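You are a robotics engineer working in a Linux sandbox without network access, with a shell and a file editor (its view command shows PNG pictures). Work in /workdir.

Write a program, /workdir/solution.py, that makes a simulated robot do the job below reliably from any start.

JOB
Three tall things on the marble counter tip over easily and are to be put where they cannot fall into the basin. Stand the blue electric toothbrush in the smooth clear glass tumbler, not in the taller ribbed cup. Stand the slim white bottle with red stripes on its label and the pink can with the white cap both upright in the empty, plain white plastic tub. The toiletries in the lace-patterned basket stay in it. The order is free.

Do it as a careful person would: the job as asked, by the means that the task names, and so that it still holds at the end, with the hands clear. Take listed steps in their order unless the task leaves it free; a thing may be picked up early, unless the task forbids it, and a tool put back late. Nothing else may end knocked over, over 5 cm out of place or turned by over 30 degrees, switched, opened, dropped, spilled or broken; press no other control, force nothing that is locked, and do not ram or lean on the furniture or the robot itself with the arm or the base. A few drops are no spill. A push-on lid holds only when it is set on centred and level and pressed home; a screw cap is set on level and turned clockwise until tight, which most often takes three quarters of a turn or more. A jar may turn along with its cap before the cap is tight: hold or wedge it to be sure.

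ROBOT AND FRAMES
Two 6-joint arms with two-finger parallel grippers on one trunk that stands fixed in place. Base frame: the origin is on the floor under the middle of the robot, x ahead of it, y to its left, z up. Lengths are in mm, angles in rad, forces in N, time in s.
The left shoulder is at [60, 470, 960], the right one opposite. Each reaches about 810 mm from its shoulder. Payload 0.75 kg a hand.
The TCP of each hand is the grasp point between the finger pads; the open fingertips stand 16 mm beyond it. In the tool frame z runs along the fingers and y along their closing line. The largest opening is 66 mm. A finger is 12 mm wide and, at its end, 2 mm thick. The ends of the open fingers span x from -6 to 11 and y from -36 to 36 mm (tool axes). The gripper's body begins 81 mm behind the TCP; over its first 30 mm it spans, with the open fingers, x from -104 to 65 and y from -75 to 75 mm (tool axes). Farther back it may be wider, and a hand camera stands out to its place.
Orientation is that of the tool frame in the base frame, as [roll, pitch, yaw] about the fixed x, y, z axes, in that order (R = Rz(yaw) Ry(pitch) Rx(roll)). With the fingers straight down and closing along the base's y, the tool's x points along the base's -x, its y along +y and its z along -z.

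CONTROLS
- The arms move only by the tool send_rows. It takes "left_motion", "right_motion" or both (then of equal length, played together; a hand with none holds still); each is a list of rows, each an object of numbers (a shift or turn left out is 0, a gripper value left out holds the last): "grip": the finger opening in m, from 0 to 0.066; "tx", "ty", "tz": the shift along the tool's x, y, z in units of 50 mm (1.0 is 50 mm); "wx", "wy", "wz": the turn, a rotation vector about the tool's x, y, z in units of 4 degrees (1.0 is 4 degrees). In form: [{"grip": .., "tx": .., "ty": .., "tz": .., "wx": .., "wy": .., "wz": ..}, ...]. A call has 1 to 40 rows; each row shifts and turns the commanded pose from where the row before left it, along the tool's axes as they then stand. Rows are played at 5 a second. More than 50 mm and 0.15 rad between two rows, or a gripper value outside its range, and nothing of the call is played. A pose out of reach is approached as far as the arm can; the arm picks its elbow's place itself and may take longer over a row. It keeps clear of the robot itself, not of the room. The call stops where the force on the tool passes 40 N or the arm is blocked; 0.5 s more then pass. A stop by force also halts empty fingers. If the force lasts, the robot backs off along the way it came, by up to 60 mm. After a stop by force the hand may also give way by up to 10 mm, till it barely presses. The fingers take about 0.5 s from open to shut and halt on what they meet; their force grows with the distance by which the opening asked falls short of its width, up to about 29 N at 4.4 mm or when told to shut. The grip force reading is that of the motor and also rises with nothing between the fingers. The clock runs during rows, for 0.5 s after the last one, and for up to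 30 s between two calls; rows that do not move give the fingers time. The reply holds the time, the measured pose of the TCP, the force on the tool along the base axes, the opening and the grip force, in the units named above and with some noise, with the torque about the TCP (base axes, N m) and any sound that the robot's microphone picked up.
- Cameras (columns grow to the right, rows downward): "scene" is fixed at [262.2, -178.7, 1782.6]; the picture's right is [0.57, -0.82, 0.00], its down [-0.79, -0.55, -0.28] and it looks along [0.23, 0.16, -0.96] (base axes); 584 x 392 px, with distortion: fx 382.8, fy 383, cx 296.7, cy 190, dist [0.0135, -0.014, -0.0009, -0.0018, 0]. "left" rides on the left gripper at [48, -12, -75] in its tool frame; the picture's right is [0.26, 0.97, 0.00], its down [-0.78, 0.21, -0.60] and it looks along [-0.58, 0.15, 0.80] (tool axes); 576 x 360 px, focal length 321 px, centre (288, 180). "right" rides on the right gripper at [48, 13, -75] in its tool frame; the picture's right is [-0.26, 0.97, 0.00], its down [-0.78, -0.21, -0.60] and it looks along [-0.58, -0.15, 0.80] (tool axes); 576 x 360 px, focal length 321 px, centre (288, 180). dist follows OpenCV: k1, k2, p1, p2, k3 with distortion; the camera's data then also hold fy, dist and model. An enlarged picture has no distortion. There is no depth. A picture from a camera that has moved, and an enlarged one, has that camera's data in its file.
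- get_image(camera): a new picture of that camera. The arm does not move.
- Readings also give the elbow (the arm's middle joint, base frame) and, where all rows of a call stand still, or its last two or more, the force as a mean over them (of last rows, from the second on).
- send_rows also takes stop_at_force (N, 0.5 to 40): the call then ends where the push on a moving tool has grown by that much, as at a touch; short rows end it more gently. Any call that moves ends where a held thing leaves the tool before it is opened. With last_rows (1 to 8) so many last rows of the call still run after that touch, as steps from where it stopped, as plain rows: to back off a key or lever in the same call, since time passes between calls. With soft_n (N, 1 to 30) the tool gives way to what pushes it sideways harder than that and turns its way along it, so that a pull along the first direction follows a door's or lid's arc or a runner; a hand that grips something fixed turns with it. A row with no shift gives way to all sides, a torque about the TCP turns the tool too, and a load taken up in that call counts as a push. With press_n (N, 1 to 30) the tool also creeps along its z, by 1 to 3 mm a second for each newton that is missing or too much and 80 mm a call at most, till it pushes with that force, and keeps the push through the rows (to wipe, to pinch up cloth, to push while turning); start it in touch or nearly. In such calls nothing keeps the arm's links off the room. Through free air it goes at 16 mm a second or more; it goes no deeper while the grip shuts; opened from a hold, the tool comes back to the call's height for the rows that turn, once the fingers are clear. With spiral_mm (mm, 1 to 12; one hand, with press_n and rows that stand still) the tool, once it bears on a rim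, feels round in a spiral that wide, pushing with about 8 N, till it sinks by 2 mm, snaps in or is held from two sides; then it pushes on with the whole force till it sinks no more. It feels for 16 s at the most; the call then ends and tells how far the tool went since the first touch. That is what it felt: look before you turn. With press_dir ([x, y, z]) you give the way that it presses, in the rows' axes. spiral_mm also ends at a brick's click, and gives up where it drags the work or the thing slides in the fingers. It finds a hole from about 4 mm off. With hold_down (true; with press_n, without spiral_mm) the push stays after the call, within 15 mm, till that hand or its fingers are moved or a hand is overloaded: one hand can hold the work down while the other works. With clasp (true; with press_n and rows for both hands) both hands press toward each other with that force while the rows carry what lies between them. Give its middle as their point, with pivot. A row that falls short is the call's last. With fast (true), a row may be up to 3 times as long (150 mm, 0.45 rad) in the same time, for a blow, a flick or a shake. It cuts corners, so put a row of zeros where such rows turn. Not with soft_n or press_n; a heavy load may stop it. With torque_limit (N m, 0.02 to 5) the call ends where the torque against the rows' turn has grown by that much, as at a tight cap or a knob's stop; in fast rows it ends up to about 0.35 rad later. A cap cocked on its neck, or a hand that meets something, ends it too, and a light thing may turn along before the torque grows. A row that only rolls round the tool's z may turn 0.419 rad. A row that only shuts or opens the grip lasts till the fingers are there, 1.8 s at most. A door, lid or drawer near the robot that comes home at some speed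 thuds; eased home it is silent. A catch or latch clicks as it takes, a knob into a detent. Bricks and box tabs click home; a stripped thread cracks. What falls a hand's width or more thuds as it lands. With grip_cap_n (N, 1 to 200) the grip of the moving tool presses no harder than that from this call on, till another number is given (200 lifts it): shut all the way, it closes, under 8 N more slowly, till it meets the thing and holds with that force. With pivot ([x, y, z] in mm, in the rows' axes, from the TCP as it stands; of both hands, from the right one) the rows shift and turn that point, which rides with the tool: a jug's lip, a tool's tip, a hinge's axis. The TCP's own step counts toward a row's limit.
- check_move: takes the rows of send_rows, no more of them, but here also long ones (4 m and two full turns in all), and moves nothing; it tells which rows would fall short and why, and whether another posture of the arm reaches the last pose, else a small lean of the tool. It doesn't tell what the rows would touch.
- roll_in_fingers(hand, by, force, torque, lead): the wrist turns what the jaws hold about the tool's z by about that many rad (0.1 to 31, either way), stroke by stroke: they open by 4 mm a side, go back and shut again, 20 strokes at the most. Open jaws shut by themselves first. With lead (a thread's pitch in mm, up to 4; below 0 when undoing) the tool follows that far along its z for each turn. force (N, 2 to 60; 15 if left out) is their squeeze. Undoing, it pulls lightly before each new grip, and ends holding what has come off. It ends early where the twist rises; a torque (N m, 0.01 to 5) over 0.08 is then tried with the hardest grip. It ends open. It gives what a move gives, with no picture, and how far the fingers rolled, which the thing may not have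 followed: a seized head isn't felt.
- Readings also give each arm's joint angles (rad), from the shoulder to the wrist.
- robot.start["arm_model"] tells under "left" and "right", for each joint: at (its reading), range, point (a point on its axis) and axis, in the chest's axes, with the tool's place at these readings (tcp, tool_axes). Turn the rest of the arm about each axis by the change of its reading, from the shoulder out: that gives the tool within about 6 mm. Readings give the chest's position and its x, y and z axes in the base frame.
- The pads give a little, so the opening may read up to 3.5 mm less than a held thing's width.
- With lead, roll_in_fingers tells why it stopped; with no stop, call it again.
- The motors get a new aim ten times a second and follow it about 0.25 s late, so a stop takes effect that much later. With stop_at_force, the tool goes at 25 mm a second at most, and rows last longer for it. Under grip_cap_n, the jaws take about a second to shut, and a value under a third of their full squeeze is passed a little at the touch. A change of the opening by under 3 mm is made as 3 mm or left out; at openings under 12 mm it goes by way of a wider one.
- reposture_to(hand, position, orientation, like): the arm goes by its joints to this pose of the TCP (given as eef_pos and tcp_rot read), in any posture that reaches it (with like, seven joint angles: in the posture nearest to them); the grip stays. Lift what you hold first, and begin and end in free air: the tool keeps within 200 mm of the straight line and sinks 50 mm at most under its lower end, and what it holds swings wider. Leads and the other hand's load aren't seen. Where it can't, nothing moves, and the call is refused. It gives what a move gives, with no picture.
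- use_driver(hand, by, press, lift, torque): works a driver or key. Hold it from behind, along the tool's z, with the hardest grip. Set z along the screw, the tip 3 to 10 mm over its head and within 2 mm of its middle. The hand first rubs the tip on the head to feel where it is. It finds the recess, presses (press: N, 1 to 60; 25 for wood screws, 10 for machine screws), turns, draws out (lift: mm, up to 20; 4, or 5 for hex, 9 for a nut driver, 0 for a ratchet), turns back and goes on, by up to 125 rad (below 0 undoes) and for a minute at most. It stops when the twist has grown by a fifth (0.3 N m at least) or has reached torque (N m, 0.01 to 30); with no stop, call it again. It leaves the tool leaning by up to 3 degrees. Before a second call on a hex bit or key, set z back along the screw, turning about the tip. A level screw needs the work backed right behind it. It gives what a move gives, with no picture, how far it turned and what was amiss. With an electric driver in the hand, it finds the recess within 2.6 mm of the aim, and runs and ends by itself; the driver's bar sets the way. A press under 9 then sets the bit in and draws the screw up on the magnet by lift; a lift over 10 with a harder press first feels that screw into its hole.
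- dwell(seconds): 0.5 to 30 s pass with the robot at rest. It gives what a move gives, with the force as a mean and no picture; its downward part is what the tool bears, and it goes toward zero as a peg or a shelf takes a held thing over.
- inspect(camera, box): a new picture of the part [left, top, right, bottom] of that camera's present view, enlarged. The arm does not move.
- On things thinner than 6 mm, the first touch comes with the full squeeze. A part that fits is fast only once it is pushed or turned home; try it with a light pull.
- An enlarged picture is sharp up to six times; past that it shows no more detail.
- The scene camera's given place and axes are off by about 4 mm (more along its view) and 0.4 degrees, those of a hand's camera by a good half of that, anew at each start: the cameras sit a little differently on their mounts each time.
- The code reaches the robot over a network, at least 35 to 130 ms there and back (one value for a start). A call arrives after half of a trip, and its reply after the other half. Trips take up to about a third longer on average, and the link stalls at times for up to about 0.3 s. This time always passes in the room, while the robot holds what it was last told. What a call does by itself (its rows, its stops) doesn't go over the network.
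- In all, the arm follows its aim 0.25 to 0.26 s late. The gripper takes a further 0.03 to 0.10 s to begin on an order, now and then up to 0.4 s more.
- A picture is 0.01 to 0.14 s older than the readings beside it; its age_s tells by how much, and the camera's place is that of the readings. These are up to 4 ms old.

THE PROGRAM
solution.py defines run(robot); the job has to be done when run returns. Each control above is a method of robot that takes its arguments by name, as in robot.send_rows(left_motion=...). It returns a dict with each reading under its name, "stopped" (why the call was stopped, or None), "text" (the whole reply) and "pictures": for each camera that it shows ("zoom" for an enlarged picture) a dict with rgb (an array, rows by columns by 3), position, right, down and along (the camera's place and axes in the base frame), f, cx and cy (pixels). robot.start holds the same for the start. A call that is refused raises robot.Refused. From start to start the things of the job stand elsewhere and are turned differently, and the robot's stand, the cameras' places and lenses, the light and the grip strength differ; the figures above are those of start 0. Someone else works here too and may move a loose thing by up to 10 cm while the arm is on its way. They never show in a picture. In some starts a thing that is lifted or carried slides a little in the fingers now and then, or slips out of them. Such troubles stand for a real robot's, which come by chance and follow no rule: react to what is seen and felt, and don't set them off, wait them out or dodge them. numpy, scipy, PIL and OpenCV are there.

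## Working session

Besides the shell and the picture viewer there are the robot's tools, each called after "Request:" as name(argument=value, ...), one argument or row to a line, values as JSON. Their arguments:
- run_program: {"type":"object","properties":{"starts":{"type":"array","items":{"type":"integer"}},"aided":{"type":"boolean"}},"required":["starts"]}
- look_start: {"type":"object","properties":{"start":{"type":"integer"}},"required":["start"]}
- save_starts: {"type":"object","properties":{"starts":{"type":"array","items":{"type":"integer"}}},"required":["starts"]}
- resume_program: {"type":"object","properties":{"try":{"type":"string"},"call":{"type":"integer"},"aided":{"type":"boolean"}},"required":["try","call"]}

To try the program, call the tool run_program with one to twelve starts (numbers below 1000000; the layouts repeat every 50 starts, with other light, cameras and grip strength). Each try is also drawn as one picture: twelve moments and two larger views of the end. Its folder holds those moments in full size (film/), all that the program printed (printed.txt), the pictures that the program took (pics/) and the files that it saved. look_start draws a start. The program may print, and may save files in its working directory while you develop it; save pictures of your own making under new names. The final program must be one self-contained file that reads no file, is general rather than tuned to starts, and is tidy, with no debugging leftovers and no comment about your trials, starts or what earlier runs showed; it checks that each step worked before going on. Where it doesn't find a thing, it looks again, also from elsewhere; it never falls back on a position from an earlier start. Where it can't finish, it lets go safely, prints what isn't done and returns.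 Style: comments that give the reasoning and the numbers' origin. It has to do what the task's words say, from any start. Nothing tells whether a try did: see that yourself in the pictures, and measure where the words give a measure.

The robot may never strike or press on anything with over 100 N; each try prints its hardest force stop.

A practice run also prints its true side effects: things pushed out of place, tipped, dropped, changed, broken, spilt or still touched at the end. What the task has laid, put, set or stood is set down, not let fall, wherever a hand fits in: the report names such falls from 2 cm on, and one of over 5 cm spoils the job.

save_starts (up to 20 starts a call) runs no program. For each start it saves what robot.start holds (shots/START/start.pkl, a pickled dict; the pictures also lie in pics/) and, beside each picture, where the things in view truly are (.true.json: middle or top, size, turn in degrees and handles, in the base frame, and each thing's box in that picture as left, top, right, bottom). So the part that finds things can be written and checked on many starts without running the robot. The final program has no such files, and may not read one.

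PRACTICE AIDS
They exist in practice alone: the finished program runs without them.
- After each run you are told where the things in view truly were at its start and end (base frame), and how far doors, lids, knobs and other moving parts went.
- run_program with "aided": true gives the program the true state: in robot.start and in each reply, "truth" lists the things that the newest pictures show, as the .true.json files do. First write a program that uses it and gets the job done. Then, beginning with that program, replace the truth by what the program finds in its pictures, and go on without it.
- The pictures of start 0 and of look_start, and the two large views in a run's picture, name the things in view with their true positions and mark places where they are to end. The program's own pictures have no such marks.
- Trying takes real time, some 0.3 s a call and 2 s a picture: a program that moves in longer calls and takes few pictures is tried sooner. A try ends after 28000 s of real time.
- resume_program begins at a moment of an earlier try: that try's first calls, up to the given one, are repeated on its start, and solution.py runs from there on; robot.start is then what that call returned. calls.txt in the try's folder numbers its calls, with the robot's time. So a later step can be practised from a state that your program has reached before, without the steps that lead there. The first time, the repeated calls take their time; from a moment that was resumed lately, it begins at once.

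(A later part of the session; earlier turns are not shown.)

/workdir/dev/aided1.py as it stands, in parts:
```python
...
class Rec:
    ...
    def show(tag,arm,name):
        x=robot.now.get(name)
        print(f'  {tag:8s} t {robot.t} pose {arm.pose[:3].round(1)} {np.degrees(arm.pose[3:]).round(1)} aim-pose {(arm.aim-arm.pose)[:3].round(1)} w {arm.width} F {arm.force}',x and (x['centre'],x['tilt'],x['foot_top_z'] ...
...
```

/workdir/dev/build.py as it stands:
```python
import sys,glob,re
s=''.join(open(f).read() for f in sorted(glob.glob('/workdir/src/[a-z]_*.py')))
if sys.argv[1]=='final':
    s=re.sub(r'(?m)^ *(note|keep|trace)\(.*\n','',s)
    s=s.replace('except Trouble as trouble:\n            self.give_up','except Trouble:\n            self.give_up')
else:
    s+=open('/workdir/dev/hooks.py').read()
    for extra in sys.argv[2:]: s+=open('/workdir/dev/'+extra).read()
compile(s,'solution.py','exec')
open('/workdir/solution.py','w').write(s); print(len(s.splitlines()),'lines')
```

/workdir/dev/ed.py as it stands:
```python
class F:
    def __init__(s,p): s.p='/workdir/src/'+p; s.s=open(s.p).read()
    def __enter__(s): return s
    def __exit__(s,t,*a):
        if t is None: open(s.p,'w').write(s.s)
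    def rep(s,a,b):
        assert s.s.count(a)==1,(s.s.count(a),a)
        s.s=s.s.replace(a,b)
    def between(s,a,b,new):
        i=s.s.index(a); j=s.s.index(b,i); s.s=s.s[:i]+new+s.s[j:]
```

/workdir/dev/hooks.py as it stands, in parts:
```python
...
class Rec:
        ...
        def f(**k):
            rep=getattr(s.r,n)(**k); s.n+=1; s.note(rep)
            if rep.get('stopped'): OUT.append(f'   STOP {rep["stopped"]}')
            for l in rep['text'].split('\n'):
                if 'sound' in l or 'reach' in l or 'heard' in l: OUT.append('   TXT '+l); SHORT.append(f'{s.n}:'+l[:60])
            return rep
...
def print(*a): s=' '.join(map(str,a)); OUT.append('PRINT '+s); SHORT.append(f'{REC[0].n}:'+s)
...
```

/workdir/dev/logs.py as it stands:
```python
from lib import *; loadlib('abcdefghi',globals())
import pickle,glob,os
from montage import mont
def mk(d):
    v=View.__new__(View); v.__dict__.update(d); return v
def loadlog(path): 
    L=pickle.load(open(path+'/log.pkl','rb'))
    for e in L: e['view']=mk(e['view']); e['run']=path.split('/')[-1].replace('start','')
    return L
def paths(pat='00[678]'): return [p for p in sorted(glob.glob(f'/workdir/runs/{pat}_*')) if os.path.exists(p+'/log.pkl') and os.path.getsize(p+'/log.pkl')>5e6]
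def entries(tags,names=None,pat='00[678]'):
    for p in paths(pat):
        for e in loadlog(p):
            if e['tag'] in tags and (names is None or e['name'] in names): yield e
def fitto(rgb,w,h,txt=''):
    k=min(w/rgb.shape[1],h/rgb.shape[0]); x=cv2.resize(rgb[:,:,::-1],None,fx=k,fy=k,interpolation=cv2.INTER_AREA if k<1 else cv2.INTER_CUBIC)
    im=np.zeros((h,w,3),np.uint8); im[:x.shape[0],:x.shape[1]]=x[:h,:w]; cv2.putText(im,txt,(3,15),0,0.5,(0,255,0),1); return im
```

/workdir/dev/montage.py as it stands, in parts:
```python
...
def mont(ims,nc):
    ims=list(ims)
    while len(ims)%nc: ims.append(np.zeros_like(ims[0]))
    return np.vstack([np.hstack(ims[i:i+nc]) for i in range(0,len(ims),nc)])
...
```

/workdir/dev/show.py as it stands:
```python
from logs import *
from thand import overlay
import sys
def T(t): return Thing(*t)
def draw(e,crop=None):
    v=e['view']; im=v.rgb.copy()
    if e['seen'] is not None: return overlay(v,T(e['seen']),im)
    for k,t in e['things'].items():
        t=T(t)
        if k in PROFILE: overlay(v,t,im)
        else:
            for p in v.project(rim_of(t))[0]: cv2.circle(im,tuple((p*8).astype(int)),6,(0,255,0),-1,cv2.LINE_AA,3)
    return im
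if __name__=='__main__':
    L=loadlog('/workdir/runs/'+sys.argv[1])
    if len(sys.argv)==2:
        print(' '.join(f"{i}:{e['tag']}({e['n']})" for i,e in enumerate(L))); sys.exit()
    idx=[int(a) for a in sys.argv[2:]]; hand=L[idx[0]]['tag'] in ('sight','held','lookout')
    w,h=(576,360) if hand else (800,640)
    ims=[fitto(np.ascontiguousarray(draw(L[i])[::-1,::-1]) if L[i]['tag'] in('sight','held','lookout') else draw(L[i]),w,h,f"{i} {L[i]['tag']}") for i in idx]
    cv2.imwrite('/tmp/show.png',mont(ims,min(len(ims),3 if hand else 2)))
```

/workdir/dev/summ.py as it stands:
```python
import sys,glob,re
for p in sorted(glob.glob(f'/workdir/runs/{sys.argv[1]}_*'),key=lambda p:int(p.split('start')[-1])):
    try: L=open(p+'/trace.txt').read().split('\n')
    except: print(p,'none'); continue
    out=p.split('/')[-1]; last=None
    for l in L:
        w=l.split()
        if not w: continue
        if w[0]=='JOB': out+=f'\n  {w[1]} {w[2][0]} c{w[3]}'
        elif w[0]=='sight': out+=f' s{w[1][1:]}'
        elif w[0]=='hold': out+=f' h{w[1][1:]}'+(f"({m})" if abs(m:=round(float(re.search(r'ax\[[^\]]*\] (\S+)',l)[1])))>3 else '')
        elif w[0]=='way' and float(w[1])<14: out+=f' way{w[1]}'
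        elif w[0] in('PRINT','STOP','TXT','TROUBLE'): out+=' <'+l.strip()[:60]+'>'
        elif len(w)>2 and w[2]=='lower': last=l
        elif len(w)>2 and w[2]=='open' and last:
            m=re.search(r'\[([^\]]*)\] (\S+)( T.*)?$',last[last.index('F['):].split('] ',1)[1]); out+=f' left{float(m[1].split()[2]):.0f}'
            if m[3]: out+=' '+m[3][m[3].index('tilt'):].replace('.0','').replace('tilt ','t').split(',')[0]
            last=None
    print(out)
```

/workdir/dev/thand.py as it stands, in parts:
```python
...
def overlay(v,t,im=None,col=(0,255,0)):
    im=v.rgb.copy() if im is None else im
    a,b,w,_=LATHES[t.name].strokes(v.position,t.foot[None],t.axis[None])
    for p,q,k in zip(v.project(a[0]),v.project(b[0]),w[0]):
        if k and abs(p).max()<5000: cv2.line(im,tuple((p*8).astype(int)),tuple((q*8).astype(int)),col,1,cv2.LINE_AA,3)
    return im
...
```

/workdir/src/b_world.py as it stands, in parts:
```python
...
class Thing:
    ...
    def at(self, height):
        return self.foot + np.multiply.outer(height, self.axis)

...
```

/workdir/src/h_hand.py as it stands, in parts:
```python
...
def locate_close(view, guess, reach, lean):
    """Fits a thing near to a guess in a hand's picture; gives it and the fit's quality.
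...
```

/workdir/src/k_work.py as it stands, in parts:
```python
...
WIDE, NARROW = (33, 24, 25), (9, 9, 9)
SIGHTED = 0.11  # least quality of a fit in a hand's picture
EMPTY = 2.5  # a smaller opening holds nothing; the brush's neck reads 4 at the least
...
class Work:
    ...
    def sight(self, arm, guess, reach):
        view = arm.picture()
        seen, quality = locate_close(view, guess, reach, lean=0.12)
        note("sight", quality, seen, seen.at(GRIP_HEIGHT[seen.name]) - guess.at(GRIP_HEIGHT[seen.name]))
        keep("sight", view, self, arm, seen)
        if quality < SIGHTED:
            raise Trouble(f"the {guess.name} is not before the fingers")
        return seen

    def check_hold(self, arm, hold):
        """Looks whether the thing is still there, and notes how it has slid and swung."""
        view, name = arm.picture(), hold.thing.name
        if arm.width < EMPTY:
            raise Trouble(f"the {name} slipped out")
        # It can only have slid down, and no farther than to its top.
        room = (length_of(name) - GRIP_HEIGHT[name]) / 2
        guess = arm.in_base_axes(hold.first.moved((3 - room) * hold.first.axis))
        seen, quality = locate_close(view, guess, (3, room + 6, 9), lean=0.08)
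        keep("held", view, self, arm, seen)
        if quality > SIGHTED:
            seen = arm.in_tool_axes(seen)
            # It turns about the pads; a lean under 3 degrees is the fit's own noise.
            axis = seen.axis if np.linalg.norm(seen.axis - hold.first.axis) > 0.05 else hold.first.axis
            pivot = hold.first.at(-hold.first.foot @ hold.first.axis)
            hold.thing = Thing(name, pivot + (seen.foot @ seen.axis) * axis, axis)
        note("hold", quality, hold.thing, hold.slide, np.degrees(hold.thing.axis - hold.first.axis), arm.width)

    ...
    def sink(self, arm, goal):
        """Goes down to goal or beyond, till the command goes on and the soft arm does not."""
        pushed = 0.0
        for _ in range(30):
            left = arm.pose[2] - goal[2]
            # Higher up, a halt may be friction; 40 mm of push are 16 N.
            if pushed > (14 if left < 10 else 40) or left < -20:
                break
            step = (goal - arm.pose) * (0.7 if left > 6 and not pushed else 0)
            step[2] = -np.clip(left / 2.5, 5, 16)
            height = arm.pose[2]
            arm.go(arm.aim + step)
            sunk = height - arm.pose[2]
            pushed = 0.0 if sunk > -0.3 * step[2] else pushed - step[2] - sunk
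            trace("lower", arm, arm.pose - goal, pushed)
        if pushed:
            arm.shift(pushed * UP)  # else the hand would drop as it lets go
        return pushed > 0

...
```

View /tmp/show.png

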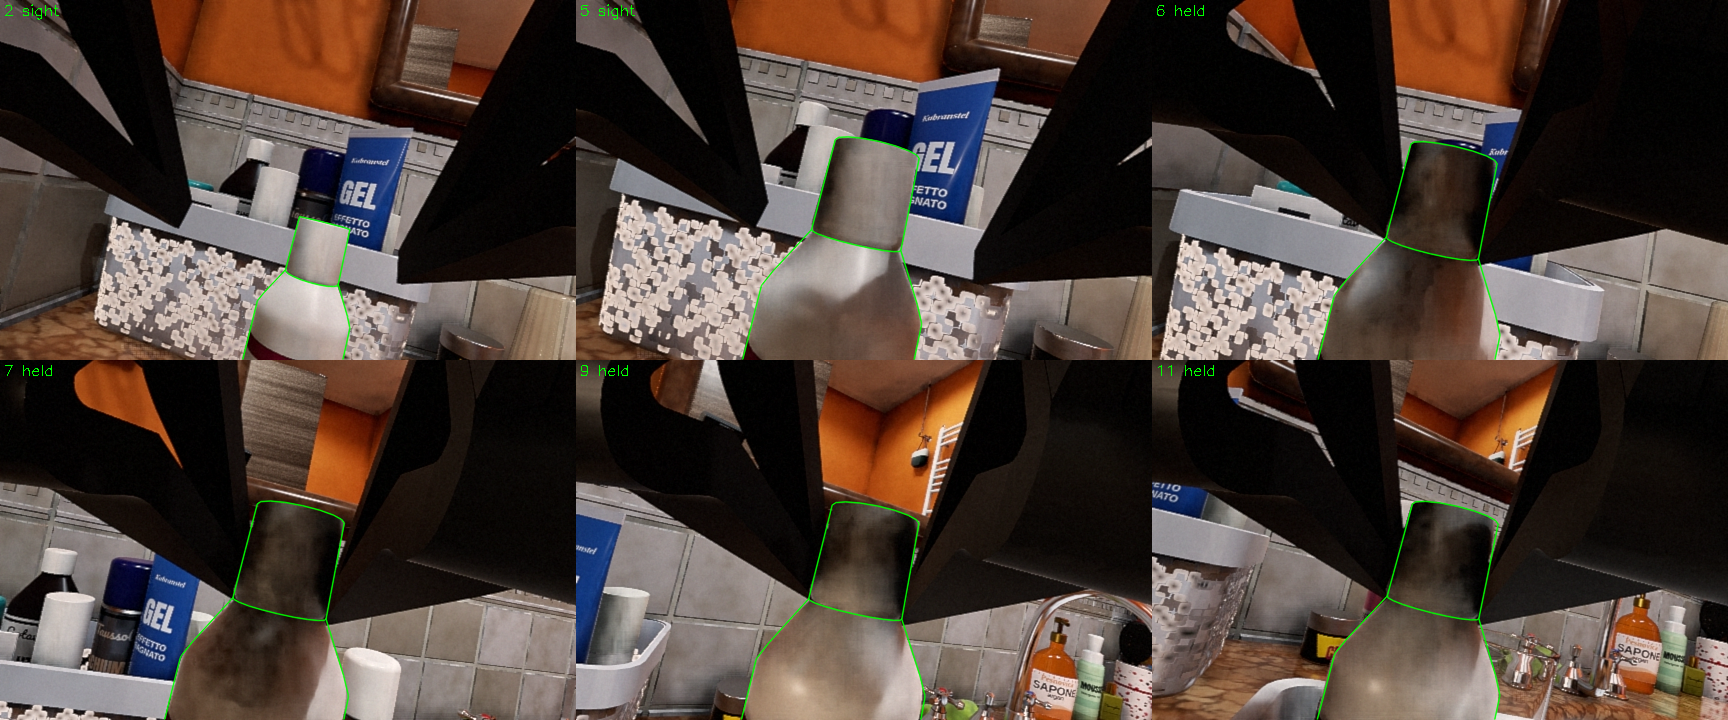

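```bash
cd /workdir/dev; python - <<'E'
from ed import F
with F('k_work.py') as f:
    f.rep('''SIGHTED = 0.11  # least quality of a fit in a hand's picture''','''# Least quality of a fit in a hand's picture: half the usual. The bottle is white before
# white, and dull in the hand's shadow.
SIGHTED = {"brush": 0.16, "bottle": 0.08, "can": 0.17}''')
    f.rep('if quality < SIGHTED:','if quality < SIGHTED[guess.name]:')
    f.rep('if quality > SIGHTED:','if quality > SIGHTED[name]:')
    f.rep('''            # Higher up, a halt may be friction; 40 mm of push are 16 N.
            if pushed > (14 if left < 10 else 40) or left < -20:''','''            # The higher up, the likelier a halt is mere friction; 40 mm of push are 16 N.
            if pushed > np.clip(10 + 2 * left, 12, 40) or left < -20:''')
E
cd ..; python dev/build.py dev
```

```text
1666 lines
```

Request:
run_program(
  starts=[19,20,21,22,24,25,26,27,28,29,30,31],
  aided=true,
)

```text
start 19: the program ran to its end; ended at 353 s after 214 calls; force stops 0; side effects: none; picture: runs/011_start19/film.png
truly, at the start (base frame, mm): electric toothbrush middle [399.0, -92.0, 1002.0], turned 104.0 degrees; tooth glass top [501.0, -101.0, 907.0], turned -32.0 degrees; colour developer bottle middle [577.0, 269.0, 966.0], turned -89.0 degrees; white plastic tub top [488.0, 74.0, 899.0], turned 152.0 degrees; hair mousse can middle [613.0, -17.0, 985.0], turned -102.0 degrees; electric toothbrush head middle [411.0, -89.0, 1103.0], turned to 0.0 degrees (shut 0.0, open 360.0); white plastic tub middle [488.0, 74.0, 934.0], turned 152.0 degrees; tooth glass middle [501.0, -101.0, 941.0], turned -32.0 degrees; hair gel tube middle [712.0, 114.0, 1015.0], turned -135.0 degrees; deodorant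 stick middle [714.0, 193.0, 985.0], turned -110.0 degrees; hair colour box middle [635.0, -995.0, 972.0], turned -172.0 degrees
truly, at the end (base frame, mm): electric toothbrush middle [399.0, -92.0, 1002.0], turned 104.0 degrees; tooth glass top [501.0, -101.0, 907.0], turned -32.0 degrees; colour developer bottle middle [462.0, 55.0, 970.0], turned -96.0 degrees; hair mousse can middle [516.0, 90.0, 989.0], turned -81.0 degrees; electric toothbrush head middle [411.0, -89.0, 1103.0], turned to 0.0 degrees (shut 0.0, open 360.0); electric toothbrush button middle [418.0, -87.0, 985.0], slid to -0.0 (shut 0.0, open 4.0); tooth glass middle [501.0, -101.0, 941.0], turned -32.0 degrees; white plastic tub middle [488.0, 74.0, 934.0], turned 152.0 degrees
truly, parts that move: electric toothbrush head turns from 0 (shut) to 360 (open) degrees: 0 at the start, 0 to 0 on the way, 0 at the end; electric toothbrush button slides from 0 (shut) to 4 (open) mm: -0 at the start, -0 to -0 on the way, -0 at the end
cpu 163 60:the brush is not before the fingers; looking again | 73:the brush is not before the fingers; looking again | 131:the brush is not before the fingers; looking again | 144:the brush is not before the fingers; looking again | 157:the brush is not before the fingers; looking again | 170:the brush is not before the fingers; looking again | 183:the brush is not before the fingers; looking again | 196:the brush is not before the fingers; looking again | 209:the brush is not before the fingers; looking again | 214:Not done: the brush is not seen standing in the glass.

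start 20: the program ran to its end; ended at 216 s after 146 calls; force stops 0; side effects: none; picture: runs/011_start20/film.png
truly, at the start (base frame, mm): electric toothbrush middle [517.0, -86.0, 1002.0], turned -176.0 degrees; tooth glass top [600.0, -110.0, 907.0], turned 180.0 degrees; colour developer bottle middle [506.0, 180.0, 966.0], turned 0.0 degrees; white plastic tub top [513.0, 62.0, 899.0], turned 79.0 degrees; hair mousse can middle [684.0, -74.0, 985.0], turned 37.0 degrees; white plastic tub middle [513.0, 62.0, 934.0], turned 79.0 degrees; electric toothbrush head middle [516.0, -74.0, 1103.0], turned to 0.0 degrees (shut 0.0, open 360.0); washing machine half load key middle [181.0, -729.0, 768.0], slid to -0.0 (shut 0.0, open 4.0); tooth glass middle [600.0, -110.0, 941.0], turned 180.0 degrees
truly, at the end (base frame, mm): electric toothbrush middle [604.0, -107.0, 1014.0], turned -177.0 degrees; colour developer bottle middle [547.0, 72.0, 970.0], turned -15.0 degrees; white plastic tub top [513.0, 62.0, 899.0], turned 79.0 degrees; hair mousse can middle [479.0, 60.0, 989.0], turned 24.0 degrees
truly, parts that move: electric toothbrush head turns from 0 (shut) to 360 (open) degrees: 0 at the start, 0 to 0 on the way, -0 at the end; washing machine half load key slides from 0 (shut) to 4 (open) mm: -0 at the start, -0 to -0 on the way, -0 at the end; basin hot tap turns from 0 (shut) to 180 (open) degrees: 0 at the start, 0 to 0 on the way, 0 at the end; basin plug rod slides from 0 (shut) to 20 (open) mm: -0 at the start, -0 to -0 on the way, -0 at the end
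cpu 57

start 21: the program ran to its end; ended at 215 s after 146 calls; force stops 0; side effects: none; picture: runs/011_start21/film.png
truly, at the start (base frame, mm): electric toothbrush middle [437.0, -147.0, 1002.0], turned 44.0 degrees; tooth glass top [572.0, -178.0, 907.0], turned 175.0 degrees; colour developer bottle middle [610.0, 254.0, 966.0], turned 150.0 degrees; white plastic tub top [488.0, -16.0, 899.0], turned -20.0 degrees; hair mousse can middle [684.0, -71.0, 985.0], turned 56.0 degrees; electric toothbrush head middle [445.0, -156.0, 1103.0], turned to -0.0 degrees (shut 0.0, open 360.0); electric toothbrush button middle [450.0, -161.0, 985.0], slid to -0.0 (shut 0.0, open 4.0); white plastic tub middle [488.0, -16.0, 934.0], turned -20.0 degrees; tooth glass middle [572.0, -178.0, 941.0], turned 175.0 degrees; hair gel tube middle [712.0, 64.0, 1015.0], turned -135.0 degrees
truly, at the end (base frame, mm): electric toothbrush middle [569.0, -178.0, 1014.0], turned 35.0 degrees; tooth glass top [572.0, -178.0, 907.0], turned 175.0 degrees; colour developer bottle middle [518.0, 4.0, 970.0], turned 98.0 degrees; white plastic tub top [488.0, -15.0, 899.0], turned -20.0 degrees; hair mousse can middle [478.0, -57.0, 989.0], turned 9.0 degrees
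truly, parts that move: electric toothbrush head turns from 0 (shut) to 360 (open) degrees: -0 at the start, -0 to -0 on the way, 0 at the end; electric toothbrush button slides from 0 (shut) to 4 (open) mm: -0 at the start, -0 to -0 on the way, -0 at the end; basin hot tap turns from 0 (shut) to 180 (open) degrees: 0 at the start, 0 to 0 on the way, 0 at the end; basin plug slides from 0 (shut) to 8 (open) mm: 8 at the start, 8 to 8 on the way, 8 at the end; basin plug rod slides from 0 (shut) to 20 (open) mm: -0 at the start, -0 to -0 on the way, -0 at the end
cpu 56

start 22: the program ran to its end; ended at 241 s after 171 calls; force stops 0; side effects: none; picture: runs/011_start22/film.png
truly, at the start (base frame, mm): electric toothbrush middle [382.0, -191.0, 1002.0], turned -46.0 degrees; tooth glass top [535.0, -258.0, 907.0], turned 28.0 degrees; colour developer bottle middle [533.0, 55.0, 966.0], turned -128.0 degrees; hair mousse can middle [638.0, -145.0, 985.0], turned -118.0 degrees; electric toothbrush head middle [373.0, -200.0, 1103.0], turned to 0.0 degrees (shut 0.0, open 360.0); electric toothbrush button middle [368.0, -205.0, 985.0], slid to -0.0 (shut 0.0, open 4.0); tooth glass middle [535.0, -258.0, 941.0], turned 28.0 degrees; white plastic tub middle [508.0, -64.0, 934.0], turned -94.0 degrees
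truly, at the end (base frame, mm): electric toothbrush middle [532.0, -255.0, 1014.0], turned -69.0 degrees; tooth glass top [535.0, -258.0, 907.0], turned 28.0 degrees; colour developer bottle middle [482.0, -52.0, 970.0], turned -141.0 degrees; hair mousse can middle [541.0, -77.0, 989.0], turned -102.0 degrees; electric toothbrush head middle [521.0, -260.0, 1115.0], turned to 0.0 degrees (shut 0.0, open 360.0); electric toothbrush button middle [514.0, -262.0, 997.0], slid to -0.0 (shut 0.0, open 4.0); white plastic tub middle [508.0, -64.0, 934.0], turned -94.0 degrees
truly, parts that move: electric toothbrush head turns from 0 (shut) to 360 (open) degrees: 0 at the start, 0 to 0 on the way, 0 at the end; electric toothbrush button slides from 0 (shut) to 4 (open) mm: -0 at the start, -0 to -0 on the way, -0 at the end; basin hot tap turns from 0 (shut) to 180 (open) degrees: 0 at the start, 0 to 0 on the way, 0 at the end; basin plug rod slides from 0 (shut) to 20 (open) mm: -0 at the start, -0 to -0 on the way, -0 at the end
cpu 74 33:the can slid in the fingers; looking again

start 24: the program ran to its end; ended at 313 s after 202 calls; force stops 0; side effects: none; picture: runs/011_start24/film.png
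truly, at the start (base frame, mm): electric toothbrush middle [408.0, -196.0, 1002.0], turned -107.0 degrees; colour developer bottle middle [628.0, 136.0, 966.0], turned -81.0 degrees; white plastic tub top [437.0, -78.0, 899.0], turned -94.0 degrees; hair mousse can middle [704.0, -195.0, 985.0], turned -12.0 degrees; electric toothbrush head middle [396.0, -193.0, 1103.0], turned to -0.0 degrees (shut 0.0, open 360.0); electric toothbrush button middle [389.0, -190.0, 985.0], slid to -0.0 (shut 0.0, open 4.0); white plastic tub middle [437.0, -78.0, 934.0], turned -94.0 degrees; tooth glass middle [566.0, -220.0, 941.0], turned -121.0 degrees; hair gel tube middle [712.0, 14.0, 1015.0], turned -135.0 degrees; deodorant stick middle [714.0, 93.0, 985.0], turned -110.0 degrees
truly, at the end (base frame, mm): electric toothbrush middle [564.0, -220.0, 1014.0], turned -110.0 degrees; colour developer bottle middle [412.0, -67.0, 970.0], turned -121.0 degrees; hair mousse can middle [466.0, -105.0, 989.0], turned -41.0 degrees; white plastic tub middle [437.0, -78.0, 934.0], turned -94.0 degrees; electric toothbrush head middle [553.0, -216.0, 1115.0], turned to 0.0 degrees (shut 0.0, open 360.0); electric toothbrush button middle [546.0, -213.0, 997.0], slid to -0.0 (shut 0.0, open 4.0)
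truly, parts that move: electric toothbrush head turns from 0 (shut) to 360 (open) degrees: -0 at the start, -0 to -0 on the way, 0 at the end; electric toothbrush button slides from 0 (shut) to 4 (open) mm: -0 at the start, -0 to -0 on the way, -0 at the end; basin hot tap turns from 0 (shut) to 180 (open) degrees: 0 at the start, 0 to 0 on the way, 0 at the end; basin plug rod slides from 0 (shut) to 20 (open) mm: -0 at the start, -0 to -0 on the way, -0 at the end; basin plug slides from 0 (shut) to 8 (open) mm: 8 at the start, 8 to 8 on the way, 8 at the end
cpu 88 33:the can slid in the fingers; looking again | 151:the bottle slid in the fingers; looking again

start 25: the program ran to its end; ended at 207 s after 147 calls; force stops 0; side effects: none; picture: runs/011_start25/film.png
truly, at the start (base frame, mm): electric toothbrush middle [399.0, -139.0, 1002.0], turned 162.0 degrees; tooth glass top [494.0, -140.0, 907.0], turned -139.0 degrees; colour developer bottle middle [498.0, 167.0, 966.0], turned -107.0 degrees; white plastic tub top [488.0, 23.0, 899.0], turned -114.0 degrees; hair mousse can middle [702.0, -81.0, 985.0], turned -3.0 degrees; electric toothbrush head middle [403.0, -128.0, 1103.0], turned to -0.0 degrees (shut 0.0, open 360.0); white plastic tub middle [488.0, 23.0, 934.0], turned -114.0 degrees; tooth glass middle [494.0, -140.0, 941.0], turned -139.0 degrees; hair colour box middle [635.0, -995.0, 972.0], turned -172.0 degrees
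truly, at the end (base frame, mm): electric toothbrush middle [490.0, -146.0, 1014.0], turned 155.0 degrees; colour developer bottle middle [523.0, 20.0, 970.0], turned -123.0 degrees; white plastic tub top [488.0, 22.0, 899.0], turned -114.0 degrees; hair mousse can middle [450.0, 23.0, 989.0], turned -17.0 degrees; electric toothbrush head middle [496.0, -135.0, 1115.0], turned to 0.0 degrees (shut 0.0, open 360.0); tooth glass middle [494.0, -140.0, 941.0], turned -139.0 degrees
truly, parts that move: electric toothbrush head turns from 0 (shut) to 360 (open) degrees: -0 at the start, -0 to -0 on the way, 0 at the end; basin hot tap turns from 0 (shut) to 180 (open) degrees: 0 at the start, 0 to 0 on the way, 0 at the end; basin plug rod slides from 0 (shut) to 20 (open) mm: -0 at the start, -0 to -0 on the way, -0 at the end
cpu 55

start 26: the program ran to its end; ended at 209 s after 146 calls; force stops 0; side effects: none; picture: runs/011_start26/film.png
truly, at the start (base frame, mm): electric toothbrush middle [487.0, -186.0, 1002.0], turned -153.0 degrees; tooth glass top [585.0, -144.0, 907.0], turned -103.0 degrees; colour developer bottle middle [583.0, 207.0, 966.0], turned 178.0 degrees; white plastic tub top [524.0, 14.0, 899.0], turned -162.0 degrees; hair mousse can middle [691.0, -89.0, 985.0], turned 46.0 degrees; white plastic tub middle [524.0, 14.0, 934.0], turned -162.0 degrees; electric toothbrush head middle [482.0, -175.0, 1103.0], turned to -0.0 degrees (shut 0.0, open 360.0); washing machine power key middle [222.0, -779.0, 768.0], slid to -0.0 (shut 0.0, open 4.0); electric toothbrush button middle [478.0, -169.0, 985.0], slid to -0.0 (shut 0.0, open 4.0)
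truly, at the end (base frame, mm): electric toothbrush middle [586.0, -147.0, 1014.0], turned -147.0 degrees; colour developer bottle middle [494.0, 43.0, 970.0], turned 132.0 degrees; white plastic tub top [524.0, 14.0, 899.0], turned -162.0 degrees; hair mousse can middle [543.0, 5.0, 989.0], turned 12.0 degrees
truly, parts that move: electric toothbrush head turns from 0 (shut) to 360 (open) degrees: -0 at the start, -0 to -0 on the way, 0 at the end; washing machine power key slides from 0 (shut) to 4 (open) mm: -0 at the start, -0 to -0 on the way, -0 at the end; electric toothbrush button slides from 0 (shut) to 4 (open) mm: -0 at the start, -0 to -0 on the way, -0 at the end; basin hot tap turns from 0 (shut) to 180 (open) degrees: 0 at the start, 0 to 0 on the way, 0 at the end; basin plug slides from 0 (shut) to 8 (open) mm: 8 at the start, 8 to 8 on the way, 8 at the end
cpu 55

start 27: the program ran to its end; ended at 207 s after 142 calls; force stops 0; side effects: none; picture: runs/011_start27/film.png
truly, at the start (base frame, mm): electric toothbrush middle [414.0, -108.0, 1002.0], turned -114.0 degrees; tooth glass top [512.0, -71.0, 907.0], turned 79.0 degrees; colour developer bottle middle [493.0, 187.0, 966.0], turned -53.0 degrees; white plastic tub top [480.0, 74.0, 899.0], turned -80.0 degrees; hair mousse can middle [617.0, 32.0, 985.0], turned -73.0 degrees; white plastic tub middle [480.0, 74.0, 934.0], turned -80.0 degrees; electric toothbrush head middle [403.0, -103.0, 1103.0], turned to -0.0 degrees (shut 0.0, open 360.0); electric toothbrush button middle [396.0, -100.0, 985.0], slid to -0.0 (shut 0.0, open 4.0); tooth glass middle [512.0, -71.0, 941.0], turned 79.0 degrees; hair colour box middle [635.0, -945.0, 972.0],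 turned -172.0 degrees; hair gel tube middle [712.0, 164.0, 1015.0], turned -135.0 degrees; deodorant stick middle [714.0, 243.0, 985.0], turned -110.0 degrees
truly, at the end (base frame, mm): electric toothbrush middle [511.0, -75.0, 1014.0], turned -115.0 degrees; tooth glass top [512.0, -71.0, 907.0], turned 79.0 degrees; colour developer bottle middle [451.0, 78.0, 970.0], turned -68.0 degrees; white plastic tub top [480.0, 74.0, 899.0], turned -80.0 degrees; hair mousse can middle [515.0, 65.0, 989.0], turned -74.0 degrees; electric toothbrush head middle [500.0, -70.0, 1115.0], turned to -0.0 degrees (shut 0.0, open 360.0); electric toothbrush button middle [494.0, -67.0, 997.0], slid to -0.0 (shut 0.0, open 4.0); white plastic tub middle [480.0, 74.0, 934.0], turned -80.0 degrees
truly, parts that move: electric toothbrush head turns from 0 (shut) to 360 (open) degrees: -0 at the start, -0 to -0 on the way, -0 at the end; electric toothbrush button slides from 0 (shut) to 4 (open) mm: -0 at the start, -0 to -0 on the way, -0 at the end; basin plug slides from 0 (shut) to 8 (open) mm: 8 at the start, 8 to 8 on the way, 8 at the end; basin hot tap turns from 0 (shut) to 180 (open) degrees: 0 at the start, 0 to 0 on the way, 0 at the end
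cpu 59

start 28: the program ran to its end; ended at 204 s after 140 calls; force stops 0; side effects: none; picture: runs/011_start28/film.png
truly, at the start (base frame, mm): electric toothbrush middle [466.0, -285.0, 1002.0], turned 180.0 degrees; tooth glass top [590.0, -306.0, 907.0], turned -135.0 degrees; colour developer bottle middle [517.0, 143.0, 966.0], turned -19.0 degrees; white plastic tub top [530.0, -81.0, 899.0], turned 62.0 degrees; hair mousse can middle [706.0, -150.0, 985.0], turned -14.0 degrees; white plastic tub middle [530.0, -81.0, 934.0], turned 62.0 degrees; washing machine half load key middle [182.0, -879.0, 768.0], slid to -0.0 (shut 0.0, open 4.0); electric toothbrush head middle [466.0, -273.0, 1103.0], turned to -0.0 degrees (shut 0.0, open 360.0); deodorant stick middle [714.0, 43.0, 985.0], turned -110.0 degrees
truly, at the end (base frame, mm): electric toothbrush middle [592.0, -308.0, 1014.0], turned 173.0 degrees; colour developer bottle middle [499.0, -76.0, 970.0], turned -65.0 degrees; white plastic tub top [530.0, -81.0, 899.0], turned 62.0 degrees; hair mousse can middle [564.0, -82.0, 989.0], turned -14.0 degrees
truly, parts that move: washing machine half load key slides from 0 (shut) to 4 (open) mm: -0 at the start, -0 to -0 on the way, -0 at the end; electric toothbrush head turns from 0 (shut) to 360 (open) degrees: -0 at the start, -0 to -0 on the way, -0 at the end; electric toothbrush button slides from 0 (shut) to 4 (open) mm: -0 at the start, -0 to -0 on the way, -0 at the end; basin hot tap turns from 0 (shut) to 180 (open) degrees: 0 at the start, 0 to 0 on the way, 0 at the end; basin plug slides from 0 (shut) to 8 (open) mm: 8 at the start, 8 to 8 on the way, 8 at the end; basin plug rod slides from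 0 (shut) to 20 (open) mm: -0 at the start, -0 to -0 on the way, -0 at the end
cpu 58

start 29: the program ran to its end; ended at 496 s after 266 calls; force stops 0; side effects: none; picture: runs/011_start29/film.png
truly, at the start (base frame, mm): electric toothbrush middle [426.0, -191.0, 1002.0], turned -43.0 degrees; colour developer bottle middle [590.0, 118.0, 966.0], turned 150.0 degrees; white plastic tub top [464.0, -67.0, 899.0], turned 91.0 degrees; hair mousse can middle [675.0, -151.0, 985.0], turned -114.0 degrees; electric toothbrush head middle [418.0, -200.0, 1103.0], turned to -0.0 degrees (shut 0.0, open 360.0); electric toothbrush button middle [413.0, -205.0, 985.0], slid to -0.0 (shut 0.0, open 4.0); white plastic tub middle [464.0, -67.0, 934.0], turned 91.0 degrees; tooth glass middle [550.0, -193.0, 941.0], turned 105.0 degrees; hair gel tube middle [712.0, 64.0, 1015.0], turned -135.0 degrees
truly, at the end (base frame, mm): electric toothbrush middle [588.0, -329.0, 831.0], turned 149.0 degrees; colour developer bottle middle [493.0, -47.0, 970.0], turned 114.0 degrees; white plastic tub top [464.0, -67.0, 899.0], turned 91.0 degrees; hair mousse can middle [437.0, -79.0, 989.0], turned -139.0 degrees; white plastic tub middle [464.0, -67.0, 934.0], turned 91.0 degrees
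truly, parts that move: electric toothbrush head turns from 0 (shut) to 360 (open) degrees: -0 at the start, -0 to 88.6 on the way, 34.8 at the end; electric toothbrush button slides from 0 (shut) to 4 (open) mm: -0 at the start, -0 to -0 on the way, -0 at the end; basin hot tap turns from 0 (shut) to 180 (open) degrees: 0 at the start, 0 to 0 on the way, 0 at the end; basin plug rod slides from 0 (shut) to 20 (open) mm: -0 at the start, -0 to -0 on the way, -0 at the end; basin plug slides from 0 (shut) to 8 (open) mm: 8 at the start, 8 to 8 on the way, 8 at the end
cpu 201 128:the brush does not come to stand at its place | 129:heard: thud | 130:the glass is no longer where it was; looking again | 146:the brush is not before the fingers; looking again | 162:the brush is not before the fingers; looking again | 178:the brush is not before the fingers; looking again | 194:the brush is not before the fingers; looking again | 210:the brush is not before the fingers; looking again | 226:the brush is not before the fingers; looking again | 242:the brush is not before the fingers; looking again | 258:the brush is not before the fingers; looking again | 266:Not done: the brush is not seen standing in the glass.

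start 30: the program ran to its end; ended at 725 s after 448 calls; force stops 0; side effects: wipe tub was pushed out of place; picture: runs/011_start30/film.png
truly, at the start (base frame, mm): electric toothbrush middle [399.0, -144.0, 1002.0], turned -150.0 degrees; colour developer bottle middle [543.0, 9.0, 966.0], turned 35.0 degrees; hair mousse can middle [703.0, -151.0, 985.0], turned -32.0 degrees; tooth glass middle [497.0, -277.0, 941.0], turned -166.0 degrees; white plastic tub middle [537.0, -148.0, 934.0], turned 90.0 degrees
truly, at the end (base frame, mm): electric toothbrush middle [498.0, -274.0, 1014.0], turned -178.0 degrees; tooth glass top [497.0, -277.0, 907.0], turned -166.0 degrees; colour developer bottle middle [551.0, -9.0, 966.0], turned 34.0 degrees; white plastic tub top [469.0, -117.0, 899.0], turned 93.0 degrees; hair mousse can middle [491.0, -92.0, 989.0], turned 13.0 degrees; electric toothbrush head middle [498.0, -262.0, 1115.0], turned to 0.0 degrees (shut 0.0, open 360.0); white plastic tub middle [469.0, -117.0, 934.0], turned 93.0 degrees; tooth glass middle [497.0, -277.0, 941.0], turned -166.0 degrees
truly, parts that move: electric toothbrush head turns from 0 (shut) to 360 (open) degrees: -0 at the start, -0 to -0 on the way, 0 at the end; basin hot tap turns from 0 (shut) to 180 (open) degrees: 0 at the start, 0 to 0 on the way, 0 at the end; basin plug rod slides from 0 (shut) to 20 (open) mm: -0 at the start, -0 to -0 on the way, -0 at the end
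cpu 211 135:the bottle slid in the fingers; looking again | 162:the right arm was stopped: stopped in row 4 (right hand): the held thing left the tool; the commanded pose is now the measured one; looking again | 198:the bottle does not come to stand at its place | 205:the tub is no longer where it was; looking again | 250:the tub is no longer where it was; looking again | 291:the tub is no longer where it was; looking again | 331:the tub is no longer where it was; looking again | 377:the tub is no longer where it was; looking again | 395:the bottle is not before the fingers; looking again | 433:the bottle does not come to stand at its place | 440:the tub is no longer where it was; looking again | 448:Not done: the bottle is not seen standing in the tub.

start 31: the program ran to its end; ended at 204 s after 141 calls; force stops 0; side effects: none; picture: runs/011_start31/film.png
truly, at the start (base frame, mm): electric toothbrush middle [407.0, -42.0, 1002.0], turned -123.0 degrees; tooth glass top [566.0, -131.0, 907.0], turned -3.0 degrees; colour developer bottle middle [507.0, 249.0, 966.0], turned -110.0 degrees; white plastic tub top [500.0, 30.0, 899.0], turned 180.0 degrees; hair mousse can middle [627.0, -4.0, 985.0], turned -125.0 degrees; electric toothbrush head middle [397.0, -36.0, 1103.0], turned to -0.0 degrees (shut 0.0, open 360.0); electric toothbrush button middle [391.0, -32.0, 985.0], slid to -0.0 (shut 0.0, open 4.0); white plastic tub middle [500.0, 30.0, 934.0], turned 180.0 degrees; tooth glass middle [566.0, -131.0, 941.0], turned -3.0 degrees; deodorant stick middle [714.0, 193.0, 985.0], turned -110.0 degrees; hair gel tube middle [712.0, 114.0, 1015.0], turned -135.0 degrees; dental floss card middle [719.0, 258.0, 968.0],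 turned -95.0 degrees
truly, at the end (base frame, mm): electric toothbrush middle [565.0, -131.0, 1014.0], turned -137.0 degrees; tooth glass top [566.0, -131.0, 907.0], turned -3.0 degrees; colour developer bottle middle [474.0, 60.0, 970.0], turned -145.0 degrees; white plastic tub top [500.0, 30.0, 899.0], turned 180.0 degrees; hair mousse can middle [522.0, -3.0, 989.0], turned -116.0 degrees; electric toothbrush head middle [557.0, -123.0, 1115.0], turned to -0.0 degrees (shut 0.0, open 360.0)
truly, parts that move: electric toothbrush head turns from 0 (shut) to 360 (open) degrees: -0 at the start, -0 to -0 on the way, -0 at the end; electric toothbrush button slides from 0 (shut) to 4 (open) mm: -0 at the start, -0 to -0 on the way, -0 at the end; basin hot tap turns from 0 (shut) to 180 (open) degrees: 0 at the start, 0 to 0 on the way, 0 at the end; basin plug rod slides from 0 (shut) to 20 (open) mm: -0 at the start, -0 to -0 on the way, -0 at the end
cpu 56
```

```bash
cd /workdir/dev; python summ.py 011 | cut -c1-210 | head -70; grep -v approach ../runs/011_start19/trace.txt | sed 's/  */ /g' | grep -n -E "JOB|brush|sight" | cut -c1-170 | head -24; python show.py 011_start19 | cut -c1-400
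```

```text
011_start19
  can l c0.36 s.44 s.46 s.47 s.42 h.40 h.40 h.42 h.42 left-5 t1 z[899 s.49
  brush r c0.11 s.15 <PRINT the brush is not before the fingers; looking again>
  brush r c0.12 s.08 <PRINT the brush is not before the fingers; looking again>
  bottle l c0.12 s.27 s.31 s.29 s.25 h.22 h.26 h.25 h.21 left0 t1 z[899 s.27
  brush r c0.02 s.02 <PRINT the brush is not before the fingers; looking again>
  brush r c0.03 s.04 <PRINT the brush is not before the fingers; looking again>
  brush r c0.01 s.11 <PRINT the brush is not before the fingers; looking again>
  brush r c0.01 s.09 <PRINT the brush is not before the fingers; looking again>
  brush r c0.02 s.02 <PRINT the brush is not before the fingers; looking again>
  brush r c0.03 s.05 <PRINT the brush is not before the fingers; looking again>
  brush r c0.01 s.12 <PRINT the brush is not before the fingers; looking again> <PRINT Not done: the brush is not seen standing in the glass.>
011_start20
  bottle l c0.78 s.16 s.22 s.23 s.26 h.15 h.22 h.20 h.13 left-1 t1 z[899 s.24
  can r c0.76 s.40 s.45 s.46 s.43 h.41 way4.88 h.40 h.44 h.39 left9 t0 z[899 s.47
  brush r c0.03 s.38 s.41 s.46 s.47 h.37 h.33 h.36 h.39 left0 t1 z[907 s.44
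011_start21
  bottle l c0.69 s.28 s.30 s.26 s.28 h.16 h.12 h.15 h.12 left-2 t2 z[899 s.21
  can r c0.54 s.44 s.43 s.43 s.44 h.31 way11.89 h.37 way13.85 h.41 h.38 left12 t4 z[898 s.43
  brush r c0.01 s.31 s.44 s.51 s.50 h.42 h.37 h.39 h.37 left-2 t1 z[907 s.46
011_start22
  can r c0.11 s.42 s.40 s.43 s.40 s.33 h.35(13) <TROUBLE the can slid in the fingers 0 T[640.0, -145.0, 997.0> h.34(13) left-0 t1 z[895 <PRINT the can slid in the fingers; looking again>
  brush r c0.12 s.24 s.35 s.42 s.40 h.33 h.43 h.36 h.29 left-0 t0 z[907 s.37
  can r c0.12 s.36 s.48 s.45 s.49 h.43 way6.36 h.44 h.47 h.48 left-0 t0 z[899 s.43
  bottle l c0.05 s.21 s.28 s.25 s.23 h.10 h.11 h.18 h.13 left-1 t0 z[899 s.22
011_start24
  can r c0.28 s.41 s.43 s.37 s.34 h.19(28) <TROUBLE the can slid in the fingers 0 T[705.0, -194.0, 992.0> h.20(26) left-0 t1 z[895 <PRINT the can slid in the fingers; looking again>
  can r c0.33 s.39 s.39 s.36 s.36 h.31 h.31 h.31 h.28 left3 t2 z[899 s.38
  brush r c0.11 s.35 s.45 s.54 s.53 h.41 h.39 h.44 h.45 left0 t0 z[907 s.47
  bottle l c0.10 s.21 s.29 s.28 s.27 h.23(19) <TROUBLE the bottle slid in the fingers 0 T[628.0, 135.0, 968> h.22(19) left0 t1 z[895 <PRINT the bottle slid in the fingers; looking again>
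  bottle l c0.13 s.24 s.29 s.29 s.32 h.32 h.31 h.30 h.26 left6 t2 z[899 s.26
011_start25
  bottle l c0.51 s.19 s.20 s.20 s.24 h.14 h.13 h.20 h.09 left-0 t0 z[899 s.26
  can r c0.49 s.45 s.42 s.41 s.43 h.34 way10.36 h.37 h.41 h.42 left7 t1 z[899 s.48
  brush r c0.00 s.33 s.39 s.41 s.37 h.34 h.34 h.37 h.36 left-1 t2 z[907 s.43
011_start26
  can r c2.29 s.45 s.51 s.58 s.52 h.39 h.38 h.36 h.40 left-7 t5 z[898 s.47
  brush r c0.10 s.30 s.44 s.46 s.42 h.32 h.31 h.28 h.36 left-0 t1 z[907 s.41
  bottle l c0.08 s.22 s.22 s.17 s.22 h.20 h.14(5) h.17 h.19 left-4 t1 z[899 s.25
011_start27
  can l c0.13 s.39 s.43 s.41 s.40 h.36 way13.94 h.40 h.39 h.31(4) left2 t3 z[898 s.39
  brush r c0.04 s.31 s.34 s.37 s.38 h.30 h.25 h.26 h.36 left-1 t1 z[907 s.40
  bottle l c0.03 s.18 s.22 s.22 s.16 h.10 way10.14 h.19 h.15 h.18 left1 t1 z[899 s.23
011_start28
  brush r c0.53 s.32 s.35 s.40 s.37 h.36 h.42 h.34 h.34 left-1 t1 z[907 s.38
  can r c0.52 s.39 s.40 s.38 s.41 h.36 way13.68 h.35 way13.80 h.39 h.39 left1 t1 z[899 s.46
  bottle l c0.17 s.29 s.32 s.29 s.29 h.27 h.28 h.33 h.27 left3 t2 z[899 s.26
011_start29
  bottle l c0.28 s.17 s.23 s.28 s.27 h.11 way11.38 h.13 h.15 h.12 left4 t2 z[899 s.24
  can r c0.20 s.38 s.41 s.32 s.32 h.29 h.32 h.33 h.27 left3 t1 z[899 s.42
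  brush r c0.01 s.33 s.40 s.41 s.46 h.14 h.09 h.11 <TROUBLE the glass is no longer where it was 0 T[528.0, -223.> h0.00 h.00 <PRINT the brush does not come to stand at its place> <TXT heard: thud> left-21 t44 z
  brush r c0.01 s.01 <PRINT the brush is not before the fingers; looking again>
  brush r c0.02 s.00 <PRINT the brush is not before the fingers; looking again>
  brush r c0.03 s.02 <PRINT the brush is not before the fingers; looking again>
  brush r c0.01 s0.02 <PRINT the brush is not before the fingers; looking again>
  brush r c0.01 s0.01 <PRINT the brush is not before the fingers; looking again>
  brush r c0.02 s0.01 <PRINT the brush is not before the fingers; looking again>
  brush r c0.03 s.02 <PRINT the brush is not before the fingers; looking again>
  brush r c0.01 s0.01 <PRINT the brush is not before the fingers; looking again> <PRINT Not done: the brush is not seen standing in the glass.>
011_start30
  can r c0.34 s.45 s.48 s.49 s.46 s.47 h.35 h.36 h.19(40) way-16.21 h.19(40) way-15.70 h.25(44) h.24(44) h.26(45) h.19(41) left3 t6 z[899 s.26
  brush r c0.31 s.32 s.36 s.39 s.39 h.37 way-5.09 h.42 h.31 h.32 left0 t1 z[907 s.37
  bottle r c0.39 s.26 s.29 s.31 s.31 h.26(22) <TROUBLE the bottle slid in the fingers 0 T[540.0, 4.0, 968.0> h.29(22) left2 t1 z[895 <PRINT the bottle slid in the fingers; looking again>
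  bottle r c0.48 s.29 s.30 s.30 s.34 h.29 <STOP stopped in row 4 (right hand): the held thing left the > <TROUBLE the right arm was stopped: stopped in row 4 (right h> <PRINT the right arm was stopped: stopped 
  bottle r c0.54 s.32 s.28 s.32 s.33 h.12 h.10 <TROUBLE the tub is no longer where it was 0 T[412.0, -17.0, > h.12 h.11 <PRINT the bottle does not come to stand at its place> left30 t1 z[895 <PRINT the tub is n
  bottle l c0.85 s.21 s.24 s.22 s.26 h.26 h.23 h.17 <TROUBLE the tub is no longer where it was 0 T[440.0, -131.0,> h.14(4) h.16 left-0 t3 z[894 <PRINT the tub is no longer where it was; looking again>
  bottle l c0.85 s.21 s.23 s.26 s.26 h.25 h.26 <TROUBLE the tub is no longer where it was 0 T[401.0, -14.0, > h.26 h.23 left-1 t0 z[895 <PRINT the tub is no longer where it was; looking again>
  bottle r c0.81 s.27 s.27 s.31 s.35 h.22 h.30 <TROUBLE the tub is no longer where it was 0 T[420.0, -20.0, > h.23 h.29 left1 t1 z[895 <PRINT the tub is no longer where it was; looking again>
  bottle l c0.91 s.18 s.23 s.23 s.21 h.13 way12.65 h.13 h.06 <TROUBLE the tub is no longer where it was 0 T[439.0, -130.0,> h.08 h.09(5) left3 t4 z[894 <PRINT the tub is no longer where it was; looking again>
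  bottle l c0.89 s.15 s.01 <PRINT the bottle is not before the fingers; looking again>
3:brush 0.77 brush@[398.1 -96.8 895. ] ax[0. 0.] T[399.0, -92.0, 1002.0] tilt 0 z[895.0, 1110.0]
6:JOB can left 0.36 [ 610.1 -21.1 1035. ] [-30. 18.] [ 512.6 90.2 1039. ] -7.50 T[613.0, -17.0, 985.0] tilt 0 z[895.0, 1075.0]
10:brush 0.89 brush@[398.2 -96.8 895. ] ax[0. 0.] T[399.0, -92.0, 1002.0] tilt 0 z[895.0, 1110.0]
13:sight 0.44 can@[611.1 -13.6 895.6] ax[1.7 2.9] [ 5.2 14.7 0.4] T[613.0, -17.0, 985.0] tilt 0 z[895.0, 1075.0]
14:sight 0.46 can@[614.5 -15.7 898. ] ax[0.1 3.8] [-0.5 0.1 2.3] T[613.0, -17.0, 985.0] tilt 0 z[895.0, 1075.0]
15:sight 0.47 can@[613.8 -16.4 898. ] ax[0.5 3.6] [ 0.2 -1.2 -0. ] T[613.0, -17.0, 985.0] tilt 0 z[895.0, 1075.0]
16:sight 0.42 can@[611.7 -16. 898.1] ax[1.3 3.3] [-0.2 -0.4 0.2] T[613.0, -17.0, 985.0] tilt 0 z[895.0, 1075.0]
45:sight 0.49 can@[515. 95. 895.3] ax[-0.2 2.9] [-0.4 -0.1 -2. ] T[516.0, 90.0, 989.0] tilt 0 z[899.0, 1079.0]
49:brush 0.90 brush@[398.3 -96.8 895. ] ax[0. 0.] T[399.0, -92.0, 1002.0] tilt 0 z[895.0, 1110.0]
52:JOB brush right 0.11 [ 398.3 -96.8 1055. ] [15. 30.] [ 498.2 -105.1 1067. ] 7.50 T[399.0, -92.0, 1002.0] tilt 0 z[895.0, 1110.0]
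56:brush 0.92 brush@[398.3 -96.7 895. ] ax[0. 0.] T[399.0, -92.0, 1002.0] tilt 0 z[895.0, 1110.0]
59:sight 0.15 brush@[385. -93.4 872.5] ax[ 1.4 -3.9] [ -9.3 -7.5 -22.9] T[399.0, -92.0, 1002.0] tilt 0 z[895.0, 1110.0]
62:PRINT the brush is not before the fingers; looking again
66:brush 0.90 brush@[398.3 -96.8 895. ] ax[0. 0.] T[399.0, -92.0, 1002.0] tilt 0 z[895.0, 1110.0]
69:JOB brush right 0.12 [ 398.3 -96.8 1055. ] [ 7.5 24. ] [ 498.3 -105.1 1067. ] 0.00 T[399.0, -92.0, 1002.0] tilt 0 z[895.0, 1110.0]
73:brush 0.91 brush@[398.3 -96.8 895. ] ax[0. 0.] T[399.0, -92.0, 1002.0] tilt 0 z[895.0, 1110.0]
76:sight 0.08 brush@[ 393.1 -102.8 866. ] ax[ 0.1 -1.9] [ -4.8 -11.2 -29.1] T[399.0, -92.0, 1002.0] tilt 0 z[895.0, 1110.0]
79:PRINT the brush is not before the fingers; looking again
83:brush 0.90 brush@[398.3 -96.8 895. ] ax[0. 0.] T[399.0, -92.0, 1002.0] tilt 0 z[895.0, 1110.0]
86:JOB bottle left 0.12 [ 574.2 263.2 1022. ] [22.5 24. ] [ 460. 47.5 1026. ] 15.00 T[577.0, 269.0, 966.0] tilt 0 z[895.0, 1037.0]
90:brush 0.89 brush@[398.3 -96.8 895. ] ax[0. 0.] T[399.0, -92.0, 1002.0] tilt 0 z[895.0, 1110.0]
93:sight 0.27 bottle@[573.8 273.8 888.9] ax[-0.2 1.9] [-0.9 14.8 -6.2] T[577.0, 269.0, 966.0] tilt 0 z[895.0, 1037.0]
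94:sight 0.31 bottle@[574.3 272.7 891.2] ax[0.2 2.6] [1.4 0.3 2.2] T[577.0, 269.0, 966.0] tilt 0 z[895.0, 1037.0]
95:sight 0.29 bottle@[575.1 273. 892.4] ax[0.1 2.3] [ 0.7 -0.2 1.3] T[577.0, 269.0, 966.0] tilt 0 z[895.0, 1037.0]
0:survey(8) 1:pre_scene(13) 2:sight(14) 3:sight(16) 4:sight(18) 5:sight(20) 6:held(24) 7:held(25) 8:hover_scene(26) 9:held(28) 10:hover_scene(29) 11:held(44) 12:sight(47) 13:survey(52) 14:pre_scene(57) 15:sight(58) 16:survey(65) 17:pre_scene(70) 18:sight(71) 19:survey(78) 20:pre_scene(83) 21:sight(84) 22:sight(86) 23:sight(88) 24:sight(90) 25:held(94) 26:held(96) 27:hover_scene(97) 28:held(99) 29:
```

```bash
cd /workdir/dev; python - <<'E'
from show import *
L=[e for e in loadlog('/workdir/runs/011_start19') if e['tag']=='sight' and e['name']=='brush']
ims=[]
for e in L[:6]:
    im=draw(e); overlay(e['view'],T(e['things']['brush']),im,(255,0,0))
    t,q=locate_close(e['view'],T(e['things']['brush']),(45,50,40),0.12)
    overlay(e['view'],t,im,(255,255,0))
    print(e['poses']['right'].round(2),q,(t.at(160)-T(e['things']['brush']).at(160)).round(1),np.degrees(t.axis).round(1))
    ims.append(np.ascontiguousarray(im[::-1,::-1,::-1]))
cv2.imwrite('/tmp/show.png',mont(ims,3))
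E
```

```text
[ 3.27620e+02 -1.16850e+02  1.08156e+03  2.40000e-01  5.20000e-01
 -1.00000e-02] 0.16529436546392315 [ -2.4  -6.2 -26.5] [ 1.3 -4.  57.1]
[ 3.24540e+02 -1.03420e+02  1.07855e+03  1.10000e-01  4.20000e-01
 -1.00000e-02] 0.10819346021925956 [ -4.9 -11.2 -29.1] [-0.2 -1.9 57.3]
[ 3.24320e+02 -9.70300e+01  1.07329e+03 -2.00000e-02  3.10000e-01
 -1.00000e-02] 0.08985784263536759 [ -1.5 -14.9 -32.3] [-0.5 -0.9 57.3]
[ 3.22830e+02 -9.47400e+01  1.06991e+03 -2.00000e-02  2.10000e-01
 -0.00000e+00] 0.10293595509418947 [-13.1 -16.8 -35.1] [ 0.7  1.5 57.3]
[ 3.27880e+02 -1.13700e+02  1.08334e+03  2.40000e-01  5.20000e-01
 -1.00000e-02] 0.11660588985532401 [-26.5  -9.4 -24.2] [ 1.1 -4.8 57.1]
[ 3.25150e+02 -1.03160e+02  1.07683e+03  1.10000e-01  4.20000e-01
 -1.00000e-02] 0.12015247307653763 [-13.8 -10.7 -27.9] [ 0.5 -2.3 57.2]
```

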